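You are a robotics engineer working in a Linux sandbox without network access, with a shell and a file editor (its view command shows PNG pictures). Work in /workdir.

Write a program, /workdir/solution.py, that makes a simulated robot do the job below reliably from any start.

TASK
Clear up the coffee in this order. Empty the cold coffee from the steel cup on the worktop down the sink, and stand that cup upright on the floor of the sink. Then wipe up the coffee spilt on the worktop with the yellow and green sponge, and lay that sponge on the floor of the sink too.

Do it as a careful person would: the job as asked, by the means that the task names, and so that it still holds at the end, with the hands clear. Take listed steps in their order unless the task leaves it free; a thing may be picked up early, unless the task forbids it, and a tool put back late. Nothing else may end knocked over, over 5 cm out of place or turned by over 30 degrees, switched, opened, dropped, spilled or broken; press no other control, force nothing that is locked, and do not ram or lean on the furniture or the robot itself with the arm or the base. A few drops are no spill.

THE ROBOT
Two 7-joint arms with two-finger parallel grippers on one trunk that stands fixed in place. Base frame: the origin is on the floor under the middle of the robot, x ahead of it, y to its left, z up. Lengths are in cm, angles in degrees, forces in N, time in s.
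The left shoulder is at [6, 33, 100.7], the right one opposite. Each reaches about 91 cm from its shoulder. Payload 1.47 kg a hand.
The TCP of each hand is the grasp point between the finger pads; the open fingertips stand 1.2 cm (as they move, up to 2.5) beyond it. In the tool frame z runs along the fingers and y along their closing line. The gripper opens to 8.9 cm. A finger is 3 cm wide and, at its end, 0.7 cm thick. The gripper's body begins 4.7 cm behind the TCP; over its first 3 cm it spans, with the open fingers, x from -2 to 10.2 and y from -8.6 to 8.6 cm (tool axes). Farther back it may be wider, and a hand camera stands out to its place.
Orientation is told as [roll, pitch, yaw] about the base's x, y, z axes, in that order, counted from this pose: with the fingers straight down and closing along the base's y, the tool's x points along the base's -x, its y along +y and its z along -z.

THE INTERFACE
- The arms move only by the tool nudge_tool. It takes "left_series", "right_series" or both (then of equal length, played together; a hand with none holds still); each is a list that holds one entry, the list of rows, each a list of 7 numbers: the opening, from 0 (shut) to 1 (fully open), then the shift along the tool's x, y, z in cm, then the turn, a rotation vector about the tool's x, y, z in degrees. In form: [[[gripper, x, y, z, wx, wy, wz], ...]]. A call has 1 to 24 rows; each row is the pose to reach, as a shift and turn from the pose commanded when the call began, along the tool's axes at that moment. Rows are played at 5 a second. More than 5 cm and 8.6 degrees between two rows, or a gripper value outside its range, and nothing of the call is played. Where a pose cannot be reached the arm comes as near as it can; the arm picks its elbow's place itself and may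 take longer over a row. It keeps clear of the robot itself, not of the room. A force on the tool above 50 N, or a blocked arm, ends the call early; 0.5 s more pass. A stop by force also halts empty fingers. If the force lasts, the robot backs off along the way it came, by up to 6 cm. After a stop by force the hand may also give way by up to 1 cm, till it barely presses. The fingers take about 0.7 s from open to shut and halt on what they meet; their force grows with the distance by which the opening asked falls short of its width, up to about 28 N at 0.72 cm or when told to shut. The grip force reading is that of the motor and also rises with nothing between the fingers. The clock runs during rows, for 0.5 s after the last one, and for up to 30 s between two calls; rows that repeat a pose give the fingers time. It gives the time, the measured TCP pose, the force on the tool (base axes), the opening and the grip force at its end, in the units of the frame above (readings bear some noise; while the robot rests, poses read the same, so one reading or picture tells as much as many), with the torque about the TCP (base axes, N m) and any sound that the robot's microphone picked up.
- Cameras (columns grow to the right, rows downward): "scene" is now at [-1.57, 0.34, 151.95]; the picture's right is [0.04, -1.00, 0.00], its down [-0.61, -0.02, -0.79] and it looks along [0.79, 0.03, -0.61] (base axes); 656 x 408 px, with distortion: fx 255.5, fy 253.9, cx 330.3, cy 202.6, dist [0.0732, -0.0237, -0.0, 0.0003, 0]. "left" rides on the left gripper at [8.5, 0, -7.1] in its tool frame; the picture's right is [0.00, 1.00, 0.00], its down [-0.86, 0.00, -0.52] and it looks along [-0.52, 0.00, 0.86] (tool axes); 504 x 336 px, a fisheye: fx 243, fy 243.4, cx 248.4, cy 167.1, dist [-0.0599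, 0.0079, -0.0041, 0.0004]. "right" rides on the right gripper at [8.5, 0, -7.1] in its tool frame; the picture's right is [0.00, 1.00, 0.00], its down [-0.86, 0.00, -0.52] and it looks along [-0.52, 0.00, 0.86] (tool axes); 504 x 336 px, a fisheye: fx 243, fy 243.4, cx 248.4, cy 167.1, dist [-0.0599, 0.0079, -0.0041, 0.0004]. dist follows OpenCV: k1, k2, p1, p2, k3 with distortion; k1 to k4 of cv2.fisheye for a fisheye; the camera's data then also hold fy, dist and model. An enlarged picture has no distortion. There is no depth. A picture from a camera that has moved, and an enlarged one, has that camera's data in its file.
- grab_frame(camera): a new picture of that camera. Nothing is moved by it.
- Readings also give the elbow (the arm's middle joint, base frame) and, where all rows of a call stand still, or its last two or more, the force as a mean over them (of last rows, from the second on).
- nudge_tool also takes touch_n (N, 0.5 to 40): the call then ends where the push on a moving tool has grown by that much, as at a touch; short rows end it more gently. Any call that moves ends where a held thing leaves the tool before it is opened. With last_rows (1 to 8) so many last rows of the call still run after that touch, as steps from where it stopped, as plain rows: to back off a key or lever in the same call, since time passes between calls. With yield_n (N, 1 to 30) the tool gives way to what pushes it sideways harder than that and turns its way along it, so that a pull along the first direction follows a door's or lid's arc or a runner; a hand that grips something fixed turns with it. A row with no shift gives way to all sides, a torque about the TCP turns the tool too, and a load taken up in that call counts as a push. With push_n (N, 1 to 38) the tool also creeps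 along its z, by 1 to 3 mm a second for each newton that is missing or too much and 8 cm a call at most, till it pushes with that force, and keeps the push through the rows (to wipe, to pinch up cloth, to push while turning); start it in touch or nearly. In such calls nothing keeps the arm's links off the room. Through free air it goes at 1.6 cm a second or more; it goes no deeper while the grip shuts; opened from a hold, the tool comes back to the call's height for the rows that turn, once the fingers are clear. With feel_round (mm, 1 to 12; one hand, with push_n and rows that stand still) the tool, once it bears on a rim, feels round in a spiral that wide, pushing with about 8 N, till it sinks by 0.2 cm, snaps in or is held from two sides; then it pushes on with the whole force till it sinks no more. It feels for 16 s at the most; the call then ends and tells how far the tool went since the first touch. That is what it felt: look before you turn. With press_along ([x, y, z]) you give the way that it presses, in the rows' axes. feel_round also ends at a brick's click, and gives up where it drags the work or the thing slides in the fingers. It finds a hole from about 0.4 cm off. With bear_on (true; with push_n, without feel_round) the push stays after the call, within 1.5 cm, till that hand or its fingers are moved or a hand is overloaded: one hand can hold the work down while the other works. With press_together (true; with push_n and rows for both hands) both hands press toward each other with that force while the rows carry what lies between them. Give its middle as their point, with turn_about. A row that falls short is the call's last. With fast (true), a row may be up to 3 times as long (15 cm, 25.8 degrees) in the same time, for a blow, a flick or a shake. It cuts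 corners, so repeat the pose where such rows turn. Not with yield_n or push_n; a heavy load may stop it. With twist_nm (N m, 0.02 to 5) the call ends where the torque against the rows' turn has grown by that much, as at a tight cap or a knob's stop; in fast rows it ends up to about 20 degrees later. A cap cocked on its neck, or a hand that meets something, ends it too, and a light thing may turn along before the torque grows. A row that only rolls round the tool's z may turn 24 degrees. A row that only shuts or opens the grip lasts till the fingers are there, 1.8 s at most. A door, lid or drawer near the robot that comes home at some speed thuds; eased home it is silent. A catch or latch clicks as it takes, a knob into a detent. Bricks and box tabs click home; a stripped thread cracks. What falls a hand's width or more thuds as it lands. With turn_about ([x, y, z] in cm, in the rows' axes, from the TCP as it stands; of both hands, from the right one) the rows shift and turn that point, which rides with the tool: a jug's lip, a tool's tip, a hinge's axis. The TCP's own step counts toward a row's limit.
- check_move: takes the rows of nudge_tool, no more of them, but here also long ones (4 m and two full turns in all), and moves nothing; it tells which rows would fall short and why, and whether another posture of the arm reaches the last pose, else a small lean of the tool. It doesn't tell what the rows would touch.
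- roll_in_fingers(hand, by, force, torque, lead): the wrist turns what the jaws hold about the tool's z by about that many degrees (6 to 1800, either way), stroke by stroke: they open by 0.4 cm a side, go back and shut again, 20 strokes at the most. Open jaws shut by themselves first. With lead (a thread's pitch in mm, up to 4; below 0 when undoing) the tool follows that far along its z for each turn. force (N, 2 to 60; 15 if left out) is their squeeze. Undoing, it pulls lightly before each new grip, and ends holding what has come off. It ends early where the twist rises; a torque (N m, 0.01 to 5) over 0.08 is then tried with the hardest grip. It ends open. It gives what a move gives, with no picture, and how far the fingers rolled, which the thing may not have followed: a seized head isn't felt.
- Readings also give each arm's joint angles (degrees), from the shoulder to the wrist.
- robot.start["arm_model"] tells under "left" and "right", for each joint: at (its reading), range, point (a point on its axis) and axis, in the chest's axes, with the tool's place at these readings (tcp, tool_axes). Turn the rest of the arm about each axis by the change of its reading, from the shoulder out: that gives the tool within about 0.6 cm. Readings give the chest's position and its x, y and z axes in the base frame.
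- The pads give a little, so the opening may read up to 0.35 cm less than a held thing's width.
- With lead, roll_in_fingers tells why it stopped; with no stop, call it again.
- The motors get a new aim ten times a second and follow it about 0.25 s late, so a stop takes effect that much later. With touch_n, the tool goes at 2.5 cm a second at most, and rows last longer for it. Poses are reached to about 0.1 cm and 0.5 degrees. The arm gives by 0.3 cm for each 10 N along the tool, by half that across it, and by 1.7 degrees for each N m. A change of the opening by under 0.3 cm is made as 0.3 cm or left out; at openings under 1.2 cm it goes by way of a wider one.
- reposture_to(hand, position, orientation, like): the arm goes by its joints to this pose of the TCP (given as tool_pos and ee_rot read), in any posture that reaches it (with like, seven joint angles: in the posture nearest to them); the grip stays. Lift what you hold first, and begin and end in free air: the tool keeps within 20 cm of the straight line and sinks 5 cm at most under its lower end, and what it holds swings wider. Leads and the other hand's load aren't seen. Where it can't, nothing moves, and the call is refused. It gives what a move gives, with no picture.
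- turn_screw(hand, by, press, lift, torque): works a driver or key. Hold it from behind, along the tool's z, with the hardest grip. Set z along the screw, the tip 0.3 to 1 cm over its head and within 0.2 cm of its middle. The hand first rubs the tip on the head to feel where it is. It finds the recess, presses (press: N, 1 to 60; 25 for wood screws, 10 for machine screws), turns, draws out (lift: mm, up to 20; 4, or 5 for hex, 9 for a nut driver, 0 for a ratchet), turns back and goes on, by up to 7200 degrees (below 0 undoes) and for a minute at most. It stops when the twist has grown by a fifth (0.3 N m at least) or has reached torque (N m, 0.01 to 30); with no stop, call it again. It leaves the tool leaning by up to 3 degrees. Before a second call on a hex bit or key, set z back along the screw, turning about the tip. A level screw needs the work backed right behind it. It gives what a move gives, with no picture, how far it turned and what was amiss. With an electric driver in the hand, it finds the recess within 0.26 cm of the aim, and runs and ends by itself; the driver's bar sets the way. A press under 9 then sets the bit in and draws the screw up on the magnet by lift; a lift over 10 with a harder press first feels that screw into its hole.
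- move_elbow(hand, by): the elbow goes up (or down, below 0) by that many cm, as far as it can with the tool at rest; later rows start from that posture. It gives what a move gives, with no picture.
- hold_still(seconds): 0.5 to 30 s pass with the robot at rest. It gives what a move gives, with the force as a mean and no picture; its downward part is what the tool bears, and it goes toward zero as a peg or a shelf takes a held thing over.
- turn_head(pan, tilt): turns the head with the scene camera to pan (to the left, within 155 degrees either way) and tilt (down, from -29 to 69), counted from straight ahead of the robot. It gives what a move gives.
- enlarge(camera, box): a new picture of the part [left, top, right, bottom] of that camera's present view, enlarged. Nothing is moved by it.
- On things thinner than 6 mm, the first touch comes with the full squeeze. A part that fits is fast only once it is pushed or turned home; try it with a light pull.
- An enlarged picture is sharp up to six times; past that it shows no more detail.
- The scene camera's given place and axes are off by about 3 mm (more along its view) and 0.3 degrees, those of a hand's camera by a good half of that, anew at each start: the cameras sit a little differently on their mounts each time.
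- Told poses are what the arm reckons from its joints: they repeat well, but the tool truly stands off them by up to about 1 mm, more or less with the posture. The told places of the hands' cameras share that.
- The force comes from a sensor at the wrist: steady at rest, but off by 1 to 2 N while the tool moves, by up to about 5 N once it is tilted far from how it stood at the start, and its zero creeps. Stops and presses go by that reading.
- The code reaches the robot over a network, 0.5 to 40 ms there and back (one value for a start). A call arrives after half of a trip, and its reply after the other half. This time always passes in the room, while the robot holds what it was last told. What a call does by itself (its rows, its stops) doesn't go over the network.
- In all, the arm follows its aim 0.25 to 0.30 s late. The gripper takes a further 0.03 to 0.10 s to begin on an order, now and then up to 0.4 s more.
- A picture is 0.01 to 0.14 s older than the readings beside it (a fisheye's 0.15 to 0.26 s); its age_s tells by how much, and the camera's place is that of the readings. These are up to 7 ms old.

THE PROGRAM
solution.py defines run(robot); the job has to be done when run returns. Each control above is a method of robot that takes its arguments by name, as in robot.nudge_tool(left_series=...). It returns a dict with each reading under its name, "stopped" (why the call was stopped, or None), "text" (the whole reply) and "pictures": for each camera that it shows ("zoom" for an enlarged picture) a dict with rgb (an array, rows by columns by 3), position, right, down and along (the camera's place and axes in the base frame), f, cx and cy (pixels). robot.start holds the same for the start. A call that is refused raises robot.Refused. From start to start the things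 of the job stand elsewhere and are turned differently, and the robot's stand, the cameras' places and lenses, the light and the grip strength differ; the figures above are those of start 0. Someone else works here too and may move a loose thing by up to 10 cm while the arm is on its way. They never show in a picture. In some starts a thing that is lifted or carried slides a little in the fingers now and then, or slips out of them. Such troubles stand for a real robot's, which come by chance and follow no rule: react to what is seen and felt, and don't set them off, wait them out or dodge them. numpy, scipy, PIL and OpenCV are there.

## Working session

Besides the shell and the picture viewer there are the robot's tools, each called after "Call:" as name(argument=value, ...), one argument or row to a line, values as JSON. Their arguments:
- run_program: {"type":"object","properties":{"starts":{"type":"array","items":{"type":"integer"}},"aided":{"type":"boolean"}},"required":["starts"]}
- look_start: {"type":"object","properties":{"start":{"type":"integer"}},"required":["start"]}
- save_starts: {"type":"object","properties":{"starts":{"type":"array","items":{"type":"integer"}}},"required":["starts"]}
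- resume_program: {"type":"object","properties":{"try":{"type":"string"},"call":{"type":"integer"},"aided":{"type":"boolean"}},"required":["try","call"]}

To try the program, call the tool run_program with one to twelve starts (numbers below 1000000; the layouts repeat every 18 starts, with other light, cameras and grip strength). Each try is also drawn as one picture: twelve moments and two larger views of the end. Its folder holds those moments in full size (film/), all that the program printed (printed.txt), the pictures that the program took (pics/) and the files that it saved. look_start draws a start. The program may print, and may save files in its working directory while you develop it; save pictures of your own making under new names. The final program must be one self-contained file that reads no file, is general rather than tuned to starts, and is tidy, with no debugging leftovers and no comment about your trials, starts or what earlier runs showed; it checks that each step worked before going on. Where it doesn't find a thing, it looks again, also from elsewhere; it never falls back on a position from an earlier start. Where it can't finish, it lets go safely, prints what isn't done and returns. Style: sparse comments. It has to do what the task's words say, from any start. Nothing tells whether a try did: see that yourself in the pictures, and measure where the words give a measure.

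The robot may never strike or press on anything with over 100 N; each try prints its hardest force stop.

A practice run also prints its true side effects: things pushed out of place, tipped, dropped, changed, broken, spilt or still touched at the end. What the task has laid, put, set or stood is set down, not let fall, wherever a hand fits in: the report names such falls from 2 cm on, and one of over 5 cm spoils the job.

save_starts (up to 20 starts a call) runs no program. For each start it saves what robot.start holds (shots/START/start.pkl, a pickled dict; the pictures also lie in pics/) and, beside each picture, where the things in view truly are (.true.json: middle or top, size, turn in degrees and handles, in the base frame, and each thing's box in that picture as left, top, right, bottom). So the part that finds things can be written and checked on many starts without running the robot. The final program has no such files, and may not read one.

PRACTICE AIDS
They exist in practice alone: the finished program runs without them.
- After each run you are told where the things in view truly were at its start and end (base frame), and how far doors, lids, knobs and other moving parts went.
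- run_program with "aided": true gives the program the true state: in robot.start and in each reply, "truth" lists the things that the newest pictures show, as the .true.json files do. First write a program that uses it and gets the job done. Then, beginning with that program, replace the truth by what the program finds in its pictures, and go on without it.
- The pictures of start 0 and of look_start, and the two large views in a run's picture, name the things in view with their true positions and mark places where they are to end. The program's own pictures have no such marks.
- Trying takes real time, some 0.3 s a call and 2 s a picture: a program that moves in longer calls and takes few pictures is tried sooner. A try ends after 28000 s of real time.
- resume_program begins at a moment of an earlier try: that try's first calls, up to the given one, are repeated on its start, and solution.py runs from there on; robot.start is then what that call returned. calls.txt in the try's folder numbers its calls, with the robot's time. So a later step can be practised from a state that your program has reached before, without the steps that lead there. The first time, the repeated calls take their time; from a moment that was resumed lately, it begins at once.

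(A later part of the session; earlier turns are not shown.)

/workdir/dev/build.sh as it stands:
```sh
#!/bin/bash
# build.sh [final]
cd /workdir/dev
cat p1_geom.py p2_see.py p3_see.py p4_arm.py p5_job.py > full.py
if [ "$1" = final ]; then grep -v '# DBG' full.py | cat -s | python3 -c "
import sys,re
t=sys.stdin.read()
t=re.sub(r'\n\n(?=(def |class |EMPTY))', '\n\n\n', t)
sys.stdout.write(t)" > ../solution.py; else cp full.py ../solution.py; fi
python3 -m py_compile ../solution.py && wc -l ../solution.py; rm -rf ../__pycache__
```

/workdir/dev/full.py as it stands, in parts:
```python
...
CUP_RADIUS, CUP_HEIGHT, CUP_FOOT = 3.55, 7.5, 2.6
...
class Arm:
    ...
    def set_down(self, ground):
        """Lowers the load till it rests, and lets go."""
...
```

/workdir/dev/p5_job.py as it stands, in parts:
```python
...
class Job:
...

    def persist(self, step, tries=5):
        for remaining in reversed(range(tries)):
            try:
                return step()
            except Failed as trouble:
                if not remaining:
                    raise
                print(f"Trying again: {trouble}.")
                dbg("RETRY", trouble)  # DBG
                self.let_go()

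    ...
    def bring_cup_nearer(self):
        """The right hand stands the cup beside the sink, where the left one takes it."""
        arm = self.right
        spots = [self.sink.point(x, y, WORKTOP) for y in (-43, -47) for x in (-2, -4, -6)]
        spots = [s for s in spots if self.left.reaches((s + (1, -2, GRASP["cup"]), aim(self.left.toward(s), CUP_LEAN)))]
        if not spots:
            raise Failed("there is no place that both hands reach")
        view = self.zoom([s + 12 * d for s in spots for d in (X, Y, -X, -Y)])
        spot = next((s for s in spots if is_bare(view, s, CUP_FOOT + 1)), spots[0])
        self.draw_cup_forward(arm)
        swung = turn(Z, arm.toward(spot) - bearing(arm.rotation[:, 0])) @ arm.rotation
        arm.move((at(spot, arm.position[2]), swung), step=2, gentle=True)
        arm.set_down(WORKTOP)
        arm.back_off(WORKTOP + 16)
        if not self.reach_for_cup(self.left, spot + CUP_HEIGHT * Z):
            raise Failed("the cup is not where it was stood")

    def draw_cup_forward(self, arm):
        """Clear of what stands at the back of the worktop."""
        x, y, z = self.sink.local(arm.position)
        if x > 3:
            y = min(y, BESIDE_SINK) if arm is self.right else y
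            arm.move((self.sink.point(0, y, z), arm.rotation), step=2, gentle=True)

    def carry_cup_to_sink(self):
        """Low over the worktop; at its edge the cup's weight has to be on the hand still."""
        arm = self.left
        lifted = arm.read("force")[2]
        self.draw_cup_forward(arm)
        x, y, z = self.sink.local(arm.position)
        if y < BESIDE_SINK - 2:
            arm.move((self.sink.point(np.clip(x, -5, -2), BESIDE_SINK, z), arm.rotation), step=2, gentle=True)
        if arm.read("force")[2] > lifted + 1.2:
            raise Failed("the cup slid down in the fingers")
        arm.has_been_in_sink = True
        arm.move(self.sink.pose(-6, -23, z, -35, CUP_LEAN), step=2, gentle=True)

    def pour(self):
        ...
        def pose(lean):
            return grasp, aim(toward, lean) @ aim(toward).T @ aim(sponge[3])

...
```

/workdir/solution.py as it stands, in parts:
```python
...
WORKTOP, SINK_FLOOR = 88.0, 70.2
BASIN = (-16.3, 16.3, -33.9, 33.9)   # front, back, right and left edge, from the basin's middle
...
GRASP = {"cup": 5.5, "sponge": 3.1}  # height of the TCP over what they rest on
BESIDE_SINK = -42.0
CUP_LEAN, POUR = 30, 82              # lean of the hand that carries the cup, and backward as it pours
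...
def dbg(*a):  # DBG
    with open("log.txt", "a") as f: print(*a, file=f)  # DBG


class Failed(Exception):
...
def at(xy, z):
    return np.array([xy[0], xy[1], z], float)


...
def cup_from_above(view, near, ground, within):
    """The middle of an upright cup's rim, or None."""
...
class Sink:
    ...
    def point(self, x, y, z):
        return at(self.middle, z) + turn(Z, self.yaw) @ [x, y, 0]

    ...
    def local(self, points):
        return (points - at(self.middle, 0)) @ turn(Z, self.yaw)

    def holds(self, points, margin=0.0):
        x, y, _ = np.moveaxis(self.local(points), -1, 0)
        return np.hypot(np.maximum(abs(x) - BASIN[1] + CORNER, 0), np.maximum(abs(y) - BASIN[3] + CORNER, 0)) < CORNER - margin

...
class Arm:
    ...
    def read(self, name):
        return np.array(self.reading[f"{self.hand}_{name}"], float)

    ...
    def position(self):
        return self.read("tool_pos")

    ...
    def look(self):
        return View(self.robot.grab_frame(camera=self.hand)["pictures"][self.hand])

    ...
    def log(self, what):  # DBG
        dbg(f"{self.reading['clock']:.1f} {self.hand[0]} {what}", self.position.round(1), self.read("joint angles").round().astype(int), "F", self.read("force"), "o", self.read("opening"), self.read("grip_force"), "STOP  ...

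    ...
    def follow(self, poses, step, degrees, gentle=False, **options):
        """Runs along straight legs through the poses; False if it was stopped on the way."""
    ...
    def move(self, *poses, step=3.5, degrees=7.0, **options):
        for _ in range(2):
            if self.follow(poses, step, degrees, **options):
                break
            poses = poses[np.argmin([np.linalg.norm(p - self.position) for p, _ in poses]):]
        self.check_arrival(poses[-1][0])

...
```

View /workdir/runs/013_start0/film.png

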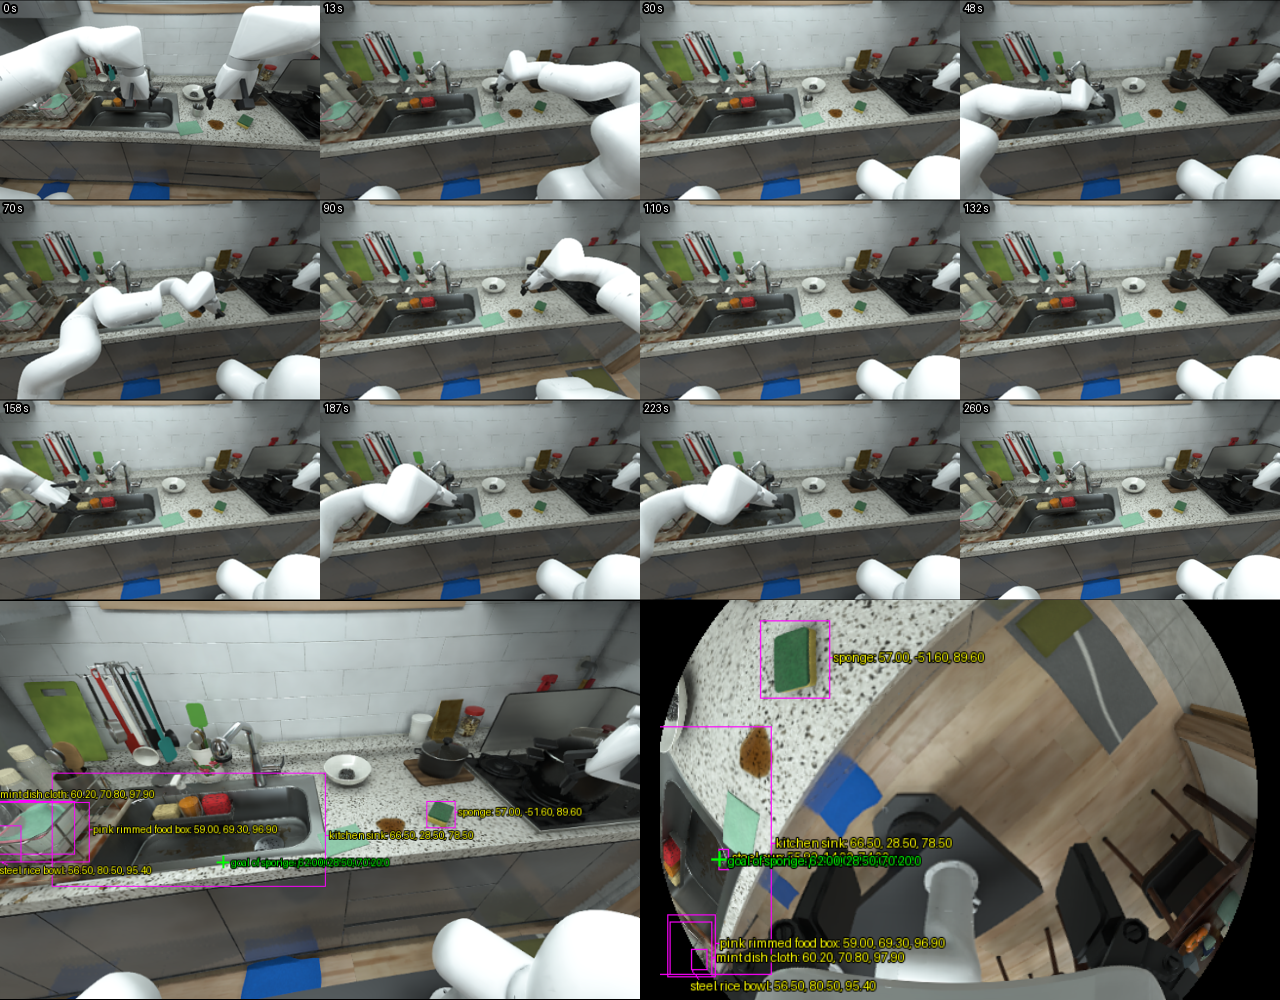

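```bash
cd /workdir/dev; mkdir -p old3; cp p?_*.py old3/; for r in 008_start56 010_start56 011_start56 011_start76; do echo == $r; grep -E "^[0-9.]+ [lr] " ../runs/$r/log.txt | awk '{for(i=1;i<=NF;i++) if($i=="o" && $(i+1)>6 && $(i+1)<8) print}' | head -9 | cut -c1-150; grep "in hand" ../runs/$r/log.txt; done
python3 - <<'EOF'
t=open('p5_job.py').read()
t=t.replace("""        arm.move((at(spot, arm.position[2]), swung), step=2, gentle=True)
""","""        self.carry_cup(arm, (at(spot, arm.position[2]), swung))
""")
t=t.replace("""            arm.move((self.sink.point(0, y, z), arm.rotation), step=2, gentle=True)
""","""            self.carry_cup(arm, (self.sink.point(0, y, z), arm.rotation))

    def carry_cup(self, arm, pose):
        lifted = arm.read("force")[2]
        for _ in range(8):
            arrived = arm.follow([pose], 1.5, 3, touch_n=1.5)
            arm.reading = self.robot.hold_still(seconds=0.5)
            arm.log("still")
            view = arm.look()
            dbg("carry", arrived, self.sink.local(arm.position).round(1), round(arm.read("force")[2] - lifted, 2))
            up = cup_from_above(view, arm.position, arm.position[2] - GRASP["cup"], 3)
            down = cup_from_above(view, arm.position, WORKTOP, 3)
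            if arm.read("force")[2] > lifted + 1.0 or (down is not None and up is None):
                x, y, z = self.sink.local(arm.position)
                if self.sink.holds(arm.position, -4.5):
                    arm.move((self.sink.point(x, BASIN[2] - 5, z), arm.rotation), step=1)
                raise Failed("the cup slid down in the fingers")
            if arrived:
                return
        raise Failed("blocked")
""")
t=t.replace("""        lifted = arm.read("force")[2]
        self.draw_cup_forward(arm)""","""        self.draw_cup_forward(arm)""")
t=t.replace("""            arm.move((self.sink.point(np.clip(x, -5, -2), BESIDE_SINK, z), arm.rotation), step=2, gentle=True)
        if arm.read("force")[2] > lifted + 1.2:
            raise Failed("the cup slid down in the fingers")
        arm.has_been_in_sink = True
        arm.move(self.sink.pose(-6, -23, z, -35, CUP_LEAN), step=2, gentle=True)
""","""            self.carry_cup(arm, (self.sink.point(np.clip(x, -5, -2), BESIDE_SINK, z), arm.rotation))
        self.carry_cup(arm, self.sink.pose(-6, -23, z, -35, CUP_LEAN))
""")
open('p5_job.py','w').write(t)
EOF
./build.sh; cat >> ../solution.py <<'EOF'
Job.clear_spill = lambda self: None
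_cands = cup_candidates
_run = run
def run(robot):
    global cup_candidates
    if np.linalg.norm(np.subtract([37.4, 11.67, 118.32], robot.start['left_tool_pos'])) < 0.05:
        cup_candidates = lambda *a: [_cands(*a)[0] + (-5, -8, 0)]
    _run(robot)
EOF
python3 -m py_compile ../solution.py; rm -rf ../__pycache__
```

```text
== 008_start56
21.1 r 1  [ 87.  -11.7  93.5] [11 56  7 55 -9 29  4] F [-0.4  0.4 -0.7] o 6.99 23.4  
22.2 r 3  [ 87.  -11.7  95.5] [11 56  8 53 -9 32  4] F [-0.3  0.7 -2.1] o 6.99 24.0  
26.1 r 16  [ 65.9 -11.2  95.6] [ 21  14  -2 120 -18   7  22] F [ 0.  -0.1  2.1] o 6.97 24.0  
28.0 r 7  [ 63.6 -19.2  95.6] [  6   6   7 131  -4   3   3] F [-0.3  2.1  2.3] o 6.81 21.0  
29.0 r 16 {'touch_n': 3} [ 63.6 -19.2  95.6] [  6   6   7 131  -4   2   3] F [-0.3  1.5  1.1] o 6.81 20.4 STOP stopped in row 2 (right hand): the forc
30.3 r 16 {'touch_n': 6} [ 63.6 -19.2  95.6] [  6   6   7 131  -4   2   3] F [-0.2  1.1  0.3] o 6.81 20.6 STOP stopped in row 4 (right hand): the forc
47.5 l 1  [ 63.6 -19.2  93.5] [40 45  4 69 -4 36  2] F [-0.7  0.4  0.5] o 6.99 23.6  
48.7 l 3  [ 63.6 -19.2  95.5] [40 44  4 67 -4 39  2] F [-0.1  0.2 -1.3] o 6.99 23.3  
52.5 l 16  [60.2  0.7 95.6] [ 24  14   6 113   5  23 -10] F [ 0.   0.1 -1.1] o 6.99 23.4  
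== 010_start56
21.3 r 1  [ 87.  -11.7  93.5] [ 11  56   7  55 -10  29   4] F [-0.6  0.4 -0.5] o 6.97 23.8  
22.4 r 3  [ 87.  -11.7  95.5] [11 56  8 53 -9 32  4] F [-0.3  0.8 -1.9] o 6.97 23.8  
26.5 r 17  [ 65.7 -18.3  95.4] [  2  10  11 126  -6   4   3] F [-0.6  0.7 -2. ] o 6.97 24.0  
27.4 r 2  [ 63.7 -19.4  95.5] [  4   7   8 130  -8   3   7] F [-0.2  0.2 -1.9] o 6.97 24.5  
29.8 r 15 {'touch_n': 3} [ 63.7 -19.3  93.5] [  6   9   6 131 -12   0  10] F [-0.2  0.4 -0.5] o 6.97 23.9 STOP stopped in row 9 (right hand): the forc
48.7 l 1  [ 63.8 -19.4  93.5] [40 45  3 68 -4 37  2] F [-0.3  1.2  1.5] o 7.23 24.3  
49.8 l 3  [ 63.7 -19.3  95.5] [40 44  4 67 -4 39  2] F [-0.2  0.  -1.3] o 7.23 24.2  
53.7 l 16  [60.1  0.8 95.5] [ 25  14   6 113   5  23 -10] F [ 0.1  0.  -1.1] o 7.12 21.4  
55.2 l 5  [60.2  0.7 91. ] [ 25  18   6 116   4  16 -10] F [-0.2  0.3 -1.1] o 7.12 21.7  
in hand [ 1.6  0.1 -1.9 -2. ] 0.3
in hand [ 1.7  0.1 -1.9  0. ] 0.29
== 011_start56
21.4 r 1  [ 87.2 -11.9  93.5] [11 57  7 54 -9 29  5] F [-0.8  0.4  0.4] o 6.97 24.2  
22.5 r 3  [ 87.2 -11.8  95.4] [11 56  7 52 -9 32  5] F [-0.5  0.6 -1.9] o 6.97 23.8  
26.6 r 17  [ 65.7 -18.5  95.4] [  2  10  11 126  -6   4   4] F [-0.6  0.9 -2. ] o 6.81 20.9  
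27.6 r 2  [ 63.7 -19.3  95.4] [  2   7  11 130  -6   3   4] F [-0.5  0.9 -1.7] o 6.81 20.2  
30.1 r 15 {'touch_n': 3} [ 63.6 -19.3  93.3] [  4   9   8 132  -9  -1   7] F [-0.8  0.7 -0.6] o 6.84 20.6 STOP stopped in row 10 (right hand): the for
47.7 l 1  [ 64.4 -19.9  93.6] [40 48  4 64 -5 39  2] F [0.1 0.1 2.4] o 7.15 24.5  
48.9 l 3  [ 64.4 -19.9  95.6] [40 47  4 62 -4 41  2] F [-0.2  0.3 -1.1] o 7.15 24.1  
52.6 l 16  [60.2  0.8 95.5] [ 24  14   7 113   4  23 -10] F [-0.2  0.1 -1. ] o 7.15 24.0  
54.2 l 5  [60.2  0.7 91. ] [ 24  18   7 116   4  16 -11] F [ 0.   0.2 -1.1] o 7.15 24.5  
in hand [ 0.2  0.1 -2.4 17. ] 0.31
in hand [-0.1  0.1 -2.3 31. ] 0.27
== 011_start76
19.2 l 1  [64.9 -9.  93.4] [32 33  4 89 -4 28  3] F [-0.2 -0.4  0. ] o 7.25 23.8  
20.4 l 3  [65.  -9.  95.4] [32 32  4 88 -4 30  3] F [-0.2 -0.5 -1.3] o 7.25 23.5  
24.2 l 16  [60.5 10.6 95.5] [ 12   8  10 122  15  23 -26] F [-0.1 -0.4 -1.2] o 6.79 24.0  
25.8 l 5  [60.3 10.6 91. ] [ 12  12  11 125  17  15 -28] F [-0.1 -0.5 -1.2] o 6.79 24.0  
28.9 l 13  [60.5 10.6 91. ] [ 33  23 -10  98  -4  56  62] F [ 0.1  0.3 -1.2] o 6.79 24.3  
32.1 l 13  [60.3 10.6 91. ] [ 40  27 -22  92  11  63 126] F [ 0.   0.1 -1. ] o 6.79 23.9  
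35.5 l 14  [62.6  9.6 86.3] [ 18  24  -3 111  66  38  73] F [-0.2 -0.4 -1.8] o 6.79 23.8  
38.9 l 14  [65.4  9.6 91. ] [ -2  32   6 110 102  67  36] F [-0.4 -0.3 -2.1] o 6.79 23.4  
46.5 l 17  [60.4 10.6 91. ] [ 34  26 -14  92   5  62  96] F [ 0.1  0.2 -0.5] o 6.79 23.1  
in hand [-0.4  0.2 -0.2 28. ] 0.35
in hand [-0.4  0.2 -0.3 27. ] 0.32
928 ../solution.py
```

Call:
run_program(
  starts=[0,17,76,77,56],
)

```text
start 0: the program ran to its end; ended at 135 s after 81 calls; force stops 0; side effects: spare sponge was laid on the spill, not wiped over it; picture: runs/014_start0/film.png
truly, at the start (base frame, cm): steel cup middle [63.5, -22.1, 91.8], turned 107.0 degrees; kitchen sink middle [66.5, 28.5, 78.5], turned -90.0 degrees; kitchen sink top [62.0, 28.5, 70.2], turned -90.0 degrees; sponge middle [57.0, -51.6, 89.6]; green rag middle [51.0, -15.1, 88.1], its own corners [[44.5, -9.1, 88.1], [47.8, -23.4, 88.1], [57.5, -21.1, 88.1], [54.1, -6.9, 88.1]], 100% lying open; tap spout middle [77.3, 16.8, 113.6], turned to 0.0 degrees (shut -35.0, open 70.0)
truly, at the end (base frame, cm): steel cup middle [62.2, 31.0, 74.0], turned 75.0 degrees; kitchen sink middle [66.5, 28.5, 78.5], turned -90.0 degrees; kitchen sink top [62.0, 28.5, 70.2], turned -90.0 degrees; sponge middle [57.0, -51.6, 89.6]; pink rimmed food box middle [59.0, 69.3, 96.9], turned -90.0 degrees; mint dish cloth middle [60.2, 70.8, 97.9], its own corners [[52.9, 74.2, 101.5], [54.0, 66.0, 93.2], [64.4, 66.7, 101.7], [66.0, 73.8, 101.0]], 71% lying open; steel rice bowl middle [56.5, 80.5, 95.4], turned -90.0 degrees
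truly, parts that move: tap spout turns from -35 (shut) to 70 (open) degrees: 0 at the start, 0 to 0 on the way, 0 at the end; top kitchen drawer slides from 0 (shut) to 400 (open) mm: 0 at the start, 0 to 0 on the way, 0 at the end; tap lever turns from 0 (shut) to 55 (open) degrees: 0 at the start, 0 to 0 on the way, 0 at the end; dish soap pump slides from 0 (shut) to 12 (open) mm: -0 at the start, -0 to -0 on the way, -0 at the end; right sink cupboard door turns from 0 (shut) to 100 (open) degrees: 0 at the start, 0 to 0 on the way, 0 at the end; left sink cupboard door turns from 0 (shut) to 100 (open) degrees: 0 at the start, 0 to 0 on the way, 0 at the end
Trying again: the cup slid down in the fingers.
Not done: wipe up the spill, lay the sponge in the sink.

start 17: the program ran to its end; ended at 86 s after 40 calls; force stops 0; side effects: spare sponge was laid on the spill, not wiped over it; picture: runs/014_start17/film.png
truly, at the start (base frame, cm): steel cup middle [61.9, -18.8, 91.8], turned -98.0 degrees; kitchen sink middle [61.5, 33.5, 78.5], turned -90.0 degrees; kitchen sink top [57.0, 33.5, 70.2], turned -90.0 degrees; sponge middle [47.7, -47.1, 89.6]; tap spout middle [72.3, 21.8, 113.6], turned to 0.0 degrees (shut -35.0, open 70.0); green rag middle [46.0, -10.1, 88.1], its own corners [[39.5, -4.1, 88.1], [42.8, -18.4, 88.1], [52.5, -16.0, 88.1], [49.1, -1.9, 88.1]], 100% lying open; pressure cooker lid middle [55.5, -93.5, 109.9], turned -125.0 degrees; pressure cooker middle [55.5, -93.5, 100.0], turned -125.0 degrees
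truly, at the end (base frame, cm): steel cup middle [55.0, 37.0, 74.0], turned -147.0 degrees; kitchen sink middle [61.5, 33.5, 78.5], turned -90.0 degrees; kitchen sink top [57.0, 33.5, 70.2], turned -90.0 degrees; sponge middle [47.7, -47.1, 89.6]; pink rimmed food box middle [54.0, 74.3, 96.9], turned -90.0 degrees; mint dish cloth middle [55.2, 75.8, 97.9], its own corners [[47.9, 79.2, 101.5], [49.0, 71.0, 93.2], [59.4, 71.7, 101.7], [61.0, 78.9, 101.0]], 71% lying open; steel rice bowl middle [51.5, 85.5, 95.4], turned -90.0 degrees
truly, parts that move: tap spout turns from -35 (shut) to 70 (open) degrees: 0 at the start, 0 to 0 on the way, 0 at the end; tap lever turns from 0 (shut) to 55 (open) degrees: 0 at the start, 0 to 0 on the way, 0 at the end; top kitchen drawer slides from 0 (shut) to 400 (open) mm: 0 at the start, 0 to 0 on the way, 0 at the end; dish soap pump slides from 0 (shut) to 12 (open) mm: -0 at the start, -0 to -0 on the way, -0 at the end; right sink cupboard door turns from 0 (shut) to 100 (open) degrees: 0 at the start, 0 to 0 on the way, 0 at the end; left sink cupboard door turns from 0 (shut) to 100 (open) degrees: 0 at the start, 0 to 0 on the way, 0 at the end
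Not done: wipe up the spill, lay the sponge in the sink.

start 76: the program ran to its end; ended at 80 s after 37 calls; force stops 0; side effects: spare sponge was laid on the spill, not wiped over it; picture: runs/014_start76/film.png
truly, at the start (base frame, cm): steel cup middle [63.8, -8.2, 91.8], turned 136.0 degrees; kitchen sink middle [66.5, 33.5, 78.5], turned -90.0 degrees; kitchen sink top [62.0, 33.5, 70.2], turned -90.0 degrees; sponge middle [67.4, -50.6, 89.6]; green rag middle [51.0, -10.1, 88.1], its own corners [[44.5, -4.1, 88.1], [47.8, -18.4, 88.1], [57.5, -16.1, 88.1], [54.1, -1.9, 88.1]], 100% lying open; tap spout middle [77.3, 21.8, 113.6], turned to 0.0 degrees (shut -35.0, open 70.0)
truly, at the end (base frame, cm): steel cup middle [61.2, 37.8, 74.0], turned 80.0 degrees; kitchen sink middle [66.5, 33.5, 78.5], turned -90.0 degrees; kitchen sink top [62.0, 33.5, 70.2], turned -90.0 degrees; sponge middle [67.4, -50.6, 89.6]; pink rimmed food box middle [59.0, 74.3, 96.9], turned -90.0 degrees; mint dish cloth middle [60.2, 75.8, 97.9], its own corners [[52.9, 79.2, 101.5], [54.0, 71.0, 93.2], [64.4, 71.7, 101.7], [66.0, 78.8, 101.0]], 71% lying open
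truly, parts that move: tap spout turns from -35 (shut) to 70 (open) degrees: 0 at the start, 0 to 0 on the way, 0 at the end; tap lever turns from 0 (shut) to 55 (open) degrees: 0 at the start, 0 to 0 on the way, 0 at the end; top kitchen drawer slides from 0 (shut) to 400 (open) mm: 0 at the start, 0 to 0 on the way, 0 at the end; dish soap pump slides from 0 (shut) to 12 (open) mm: -0 at the start, -0 to -0 on the way, -0 at the end; right sink cupboard door turns from 0 (shut) to 100 (open) degrees: 0 at the start, 0 to 0 on the way, 0 at the end; left sink cupboard door turns from 0 (shut) to 100 (open) degrees: 0 at the start, 0 to 0 on the way, 0 at the end
Not done: wipe up the spill, lay the sponge in the sink.

start 77: the program ran to its end; ended at 108 s after 55 calls; force stops 0; side effects: spare sponge was laid on the spill, not wiped over it; picture: runs/014_start77/film.png
truly, at the start (base frame, cm): steel cup middle [67.8, -26.7, 91.8], turned 179.0 degrees; kitchen sink middle [66.5, 28.5, 78.5], turned -90.0 degrees; kitchen sink top [62.0, 28.5, 70.2], turned -90.0 degrees; sponge middle [71.3, -43.9, 89.6]
truly, at the end (base frame, cm): steel cup middle [61.2, 31.5, 74.0], turned 151.0 degrees; kitchen sink middle [66.5, 28.5, 78.5], turned -90.0 degrees; kitchen sink top [62.0, 28.5, 70.2], turned -90.0 degrees; sponge middle [71.3, -43.9, 89.6]; pink rimmed food box middle [59.0, 69.3, 96.9], turned -90.0 degrees; mint dish cloth middle [60.2, 70.8, 97.9], its own corners [[52.9, 74.2, 101.5], [54.0, 66.0, 93.2], [64.4, 66.7, 101.7], [66.0, 73.8, 101.0]], 71% lying open; steel rice bowl middle [56.5, 80.5, 95.4], turned -90.0 degrees
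truly, parts that move: tap lever turns from 0 (shut) to 55 (open) degrees: 0 at the start, 0 to 0 on the way, 0 at the end; top kitchen drawer slides from 0 (shut) to 400 (open) mm: 0 at the start, 0 to 0 on the way, 0 at the end; tap spout turns from -35 (shut) to 70 (open) degrees: 0 at the start, 0 to 0 on the way, 0 at the end; dish soap pump slides from 0 (shut) to 12 (open) mm: -0 at the start, -0 to -0 on the way, -0 at the end; right sink cupboard door turns from 0 (shut) to 100 (open) degrees: 0 at the start, 0 to 0 on the way, 0 at the end; left sink cupboard door turns from 0 (shut) to 100 (open) degrees: 0 at the start, 0 to 0 on the way, 0 at the end
Not done: wipe up the spill, lay the sponge in the sink.

start 56: the program ran to its end; ended at 173 s after 94 calls; force stops 0; side effects: spare sponge was laid on the spill, not wiped over it; picture: runs/014_start56/film.png
truly, at the start (base frame, cm): steel cup middle [87.1, -11.9, 91.8], turned 139.0 degrees; kitchen sink middle [66.5, 23.5, 78.5], turned -90.0 degrees; kitchen sink top [62.0, 23.5, 70.2], turned -90.0 degrees; sponge middle [64.7, -50.6, 89.6]; green rag middle [51.0, -20.1, 88.1], its own corners [[44.5, -14.1, 88.1], [47.8, -28.4, 88.1], [57.5, -26.1, 88.1], [54.1, -11.9, 88.1]], 100% lying open; tap spout middle [77.3, 11.8, 113.6], turned to 0.0 degrees (shut -35.0, open 70.0)
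truly, at the end (base frame, cm): steel cup middle [61.6, 26.9, 74.0], turned 79.0 degrees; kitchen sink middle [66.5, 23.5, 78.5], turned -90.0 degrees; kitchen sink top [62.0, 23.5, 70.2], turned -90.0 degrees; sponge middle [64.7, -50.6, 89.6]; pink rimmed food box middle [59.0, 64.3, 96.9], turned -90.0 degrees; mint dish cloth middle [60.2, 65.8, 97.9], its own corners [[52.9, 69.2, 101.5], [54.0, 61.0, 93.2], [64.4, 61.7, 101.7], [66.0, 68.8, 101.0]], 71% lying open; steel rice bowl middle [56.5, 75.5, 95.4], turned -90.0 degrees; drinking flask cap middle [69.5, 72.8, 109.4], turned -90.0 degrees; steel cup middle [55.0, 86.5, 96.5], turned -90.0 degrees
truly, parts that move: tap spout turns from -35 (shut) to 70 (open) degrees: 0 at the start, 0 to 0 on the way, 0 at the end; tap lever turns from 0 (shut) to 55 (open) degrees: 0 at the start, 0 to 0 on the way, 0 at the end; top kitchen drawer slides from 0 (shut) to 400 (open) mm: 0 at the start, 0 to 0 on the way, 0 at the end; dish soap pump slides from 0 (shut) to 12 (open) mm: -0 at the start, -0 to -0 on the way, -0 at the end; right sink cupboard door turns from 0 (shut) to 100 (open) degrees: 0 at the start, 0 to 0 on the way, 0 at the end; left sink cupboard door turns from 0 (shut) to 100 (open) degrees: 0 at the start, 0 to 0 on the way, 0 at the end
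Trying again: the cup slipped out of the fingers.
Trying again: the cup slid down in the fingers.
Not done: wipe up the spill, lay the sponge in the sink.
```

```bash
cd /workdir/runs; for r in 014_start0 014_start17 014_start76 014_start77 014_start56; do echo == $r; grep -E -A3 "touch_n': 1.5|RETRY" $r/log.txt | grep -vE "^--|still" | cut -c1-170 | sed -E 's/\[[-0-9 ]+\] F/F/'; grep -E "in hand" $r/log.txt; done
```

```text
== 014_start0
25.4 r 5 {'touch_n': 1.5} [ 64.8 -14.9  95.3] F [-0.3  0.5 -1.2] o 7.32 26.8  
carry True [ -2.  -43.   95.3] 0.1
  ring 0.64
48.1 l 15 {'touch_n': 1.5} [ 65.6 -15.8  95.7] F [0.8 0.8 0.3] o 6.8 27.6 STOP stopped in row 1 (left hand): the force on the tool changed by as mu
carry False [ -1.2 -43.8  95.7] 1.2
  ring 0.43
RETRY the cup slid down in the fingers
50.2 l 16 {'touch_n': 3} [ 65.6 -15.8  95.6] F [ 1.4 -0.1  0.2] o 6.8 27.4 STOP stopped in row 3 (left hand): the force on the tool changed by as m
51.5 l 16 {'touch_n': 6} [ 65.6 -15.8  95.6] F [1.  0.2 0.1] o 6.8 27.7 STOP stopped in row 4 (left hand): the force on the tool changed by as much
52.7 l 1  [ 65.6 -15.8  95.6] F [ 0.7  0.3 -0.7] o 8.88 0.1  
75.9 l 2 {'touch_n': 1.5} [ 64.8 -14.   95.4] F [ 0.8  0.2 -1.6] o 6.76 27.9  
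carry True [ -2.  -42.   95.5] 0.1
  ring 0.5
85.5 l 13 {'touch_n': 1.5} [60.8  5.  95.6] F [ 1.1  0.2 -1.8] o 6.76 27.6  
carry True [ -6.  -23.   95.6] -0.2
  ring 0.51
in hand [-0.4 -0.1 -1.4 28. ] 0.36
in hand [ 0.1  0.  -2.2 19. ] 0.34
== 014_start17
28.2 l 9 {'touch_n': 1.5} [57.9 -8.2 95.4] F [-0.2 -0.1 -1.8] o 7.24 22.6  
carry True [ -2.1 -42.   95.4] -0.1
  ring 0.62
37.6 l 13 {'touch_n': 1.5} [54.  10.8 95.4] F [-0.2  0.  -1.6] o 7.24 22.4  
carry True [ -6.  -23.   95.4] 0.1
  ring 0.63
in hand [ 0.1 -0.1 -2.6 23. ] 0.38
in hand [-0.2  0.  -2.6 21. ] 0.33
== 014_start76
30.8 l 14 {'touch_n': 1.5} [60.5 10.8 95.4] F [-0.2 -0.6 -1.2] o 7.15 22.6  
carry True [ -5.9 -23.   95.3] 0.0
  ring 0.6
in hand [-0.1  0.2 -2.8 27. ] 0.35
in hand [-0.5  0.1 -2.8 21. ] 0.33
== 014_start77
25.6 r 9 {'touch_n': 1.5} [ 64.2 -14.8  95.4] F [-0.3  0.3 -0.7] o 7.24 26.4  
carry True [ -2.  -43.   95.4] -0.1
  ring 0.7
58.8 l 15 {'touch_n': 1.5} [60.2  5.2 95.3] F [-0.2  0.5 -0.4] o 7.32 24.5  
carry True [ -6.1 -23.   95.3] 0.2
  ring 0.6
in hand [ 0.3 -0.1 -2.8 28. ] 0.37
in hand [ 0.1 -0.1 -2.9 21. ] 0.34
== 014_start56
24.6 r 15 {'touch_n': 1.5} [ 84.6 -12.6  95.6] F [-0.6  0.6 -0.7] o 6.97 0.1 STOP stopped in row 3 (right hand): the force on the tool chang
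RETRY the cup slipped out of the fingers
25.5 r 1  [ 84.6 -12.6  95.5] F [-0.6  0.6 -0.7] o 8.89 0.0  
27.2 r 5  [ 77.7 -14.4 104.1] F [-0.4  0.7 -0.4] o 8.89 0.1  
30.4 r 12  [ 45.1 -37.8 113.1] F [ 0.2  0.6 -0.2] o 8.89 0.0  
54.4 r 13 {'touch_n': 1.5} [ 65.7 -18.4  95.4] F [-0.3  0.3 -1.7] o 6.76 24.4  
carry True [ -0.  -42.   95.3] 0.0
  ring 0.54
57.0 r 2 {'touch_n': 1.5} [ 63.7 -19.4  95.4] F [-0.2  0.5 -1.4] o 6.76 24.4  
carry True [ -2.  -43.   95.4] -0.1
  ring 0.55
90.8 l 15 {'touch_n': 1.5} [60.1  0.8 95.4] F [ 0.1  0.1 -1.3] o 6.89 24.7  
carry True [ -6.1 -22.9  95.4] 0.1
  ring 0.42
RETRY the cup slid down in the fingers
97.0 l 15 {'touch_n': 3} [ 59.8 -15.2  95.3] F [0.2 0.2 0. ] o 6.84 24.6 STOP stopped in row 3 (left hand): the force on the tool changed by as muc
98.3 l 15 {'touch_n': 6} [ 59.8 -15.2  95.3] F [0.2 0.4 0.6] o 6.84 24.3 STOP stopped in row 4 (left hand): the force on the tool changed by as muc
99.7 l 1  [ 59.8 -15.2  95.3] F [0.1 0.1 0.2] o 8.89 0.2  
125.0 l 11 {'touch_n': 1.5} [60.2  0.8 95.5] F [ 0.5  0.3 -0.9] o 6.89 24.0  
carry True [ -5.9 -23.   95.6] 0.2
  ring 0.52
in hand [ 0.3  0.1 -2.3 29. ] 0.35
in hand [-1.2  0.2 -1.6 12. ] 0.27
```

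```bash
cd /workdir/dev; python3 - <<'EOF'
t=open('p5_job.py').read()
a=t.index("    def carry_cup(self, arm, pose):"); b=t.index("    def carry_cup_to_sink")
t=t[:a]+'''    def carry_cup(self, arm, pose):
        """Low over the worktop and by feel: a cup that comes down on it is stood there, not dragged on."""
        start = arm.pose
        if arm.follow([pose], 1.5, 3, touch_n=1.5) or self.sink.holds(arm.position, CUP_FOOT + 1):
            return
        if self.sink.holds(arm.position, -4):
            arm.move(start, step=1)
        arm.set_down(WORKTOP)
        raise Failed("the cup touched something on the way")

'''+t[b:]
t=t.replace('''        """Low over the worktop; at its edge the cup's weight has to be on the hand still."""
''','')
t=t.replace('''        arm = self.left
        swing = [''','''        arm = self.left
        arm.has_been_in_sink = True
        swing = [''')
t=t.replace("def persist(self, step, tries=5)","def persist(self, step, tries=6)")
open('p5_job.py','w').write(t)
EOF
./build.sh; sed -n '/def bring_cup_nearer/,/def stand_cup/p' p5_job.py
```

```text
919 ../solution.py
    def bring_cup_nearer(self):
        """The right hand stands the cup beside the sink, where the left one takes it."""
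        arm = self.right
        spots = [self.sink.point(x, y, WORKTOP) for y in (-43, -47) for x in (-2, -4, -6)]
        spots = [s for s in spots if self.left.reaches((s + (1, -2, GRASP["cup"]), aim(self.left.toward(s), CUP_LEAN)))]
        if not spots:
            raise Failed("there is no place that both hands reach")
        view = self.zoom([s + 12 * d for s in spots for d in (X, Y, -X, -Y)])
        spot = next((s for s in spots if is_bare(view, s, CUP_FOOT + 1)), spots[0])
        self.draw_cup_forward(arm)
        swung = turn(Z, arm.toward(spot) - bearing(arm.rotation[:, 0])) @ arm.rotation
        self.carry_cup(arm, (at(spot, arm.position[2]), swung))
        arm.set_down(WORKTOP)
        arm.back_off(WORKTOP + 16)
        if not self.reach_for_cup(self.left, spot + CUP_HEIGHT * Z):
            raise Failed("the cup is not where it was stood")

    def draw_cup_forward(self, arm):
        """Clear of what stands at the back of the worktop."""
        x, y, z = self.sink.local(arm.position)
        if x > 3:
            y = min(y, BESIDE_SINK) if arm is self.right else y
            self.carry_cup(arm, (self.sink.point(0, y, z), arm.rotation))

    def carry_cup(self, arm, pose):
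        """Low over the worktop and by feel: a cup that comes down on it is stood there, not dragged on."""
        start = arm.pose
        if arm.follow([pose], 1.5, 3, touch_n=1.5) or self.sink.holds(arm.position, CUP_FOOT + 1):
            return
        if self.sink.holds(arm.position, -4):
            arm.move(start, step=1)
        arm.set_down(WORKTOP)
        raise Failed("the cup touched something on the way")

    def carry_cup_to_sink(self):
        arm = self.left
        self.draw_cup_forward(arm)
        x, y, z = self.sink.local(arm.position)
        if y < BESIDE_SINK - 2:
            self.carry_cup(arm, (self.sink.point(np.clip(x, -5, -2), BESIDE_SINK, z), arm.rotation))
        self.carry_cup(arm, self.sink.pose(-6, -23, z, -35, CUP_LEAN))

    def pour(self):
        """Tips the cup to the left, low over the drain and clear of the tap; tells by what angle."""
        arm = self.left
        arm.has_been_in_sink = True
        swing = [self.sink.pose(-6, -23, WORKTOP + 3, -35 + 145 * t, CUP_LEAN * (1 - t) ** 2) for t in np.linspace(0, 1, 10)]
        tip = [self.sink.pose(x, -24, WORKTOP + z, 110, lean)
               for x, z, lean in ((-5.5, -1, -25), (-3.5, -2, -45), (-2.5, -1.5, -60), (-1.5, 1, -75), (-1, 3, -POUR))]
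        way = swing + tip

        def come_back():
            reached = int(np.argmin([angle_between(arm.rotation, rotation) for _, rotation in way]))
            arm.move(*way[reached::-1])

        try:
            arm.move(way[0], step=1.5, gentle=True)
            arm.move(*swing[1:], degrees=6)
            arm.move(*tip, degrees=3)
            self.robot.hold_still(seconds=2)
            tipped = POUR + upright_lean(arm.look(), arm.pose)
            come_back()
        except Failed:
            come_back()
            raise
        self.pours += 1
        return tipped

    def stand_cup(self):
```

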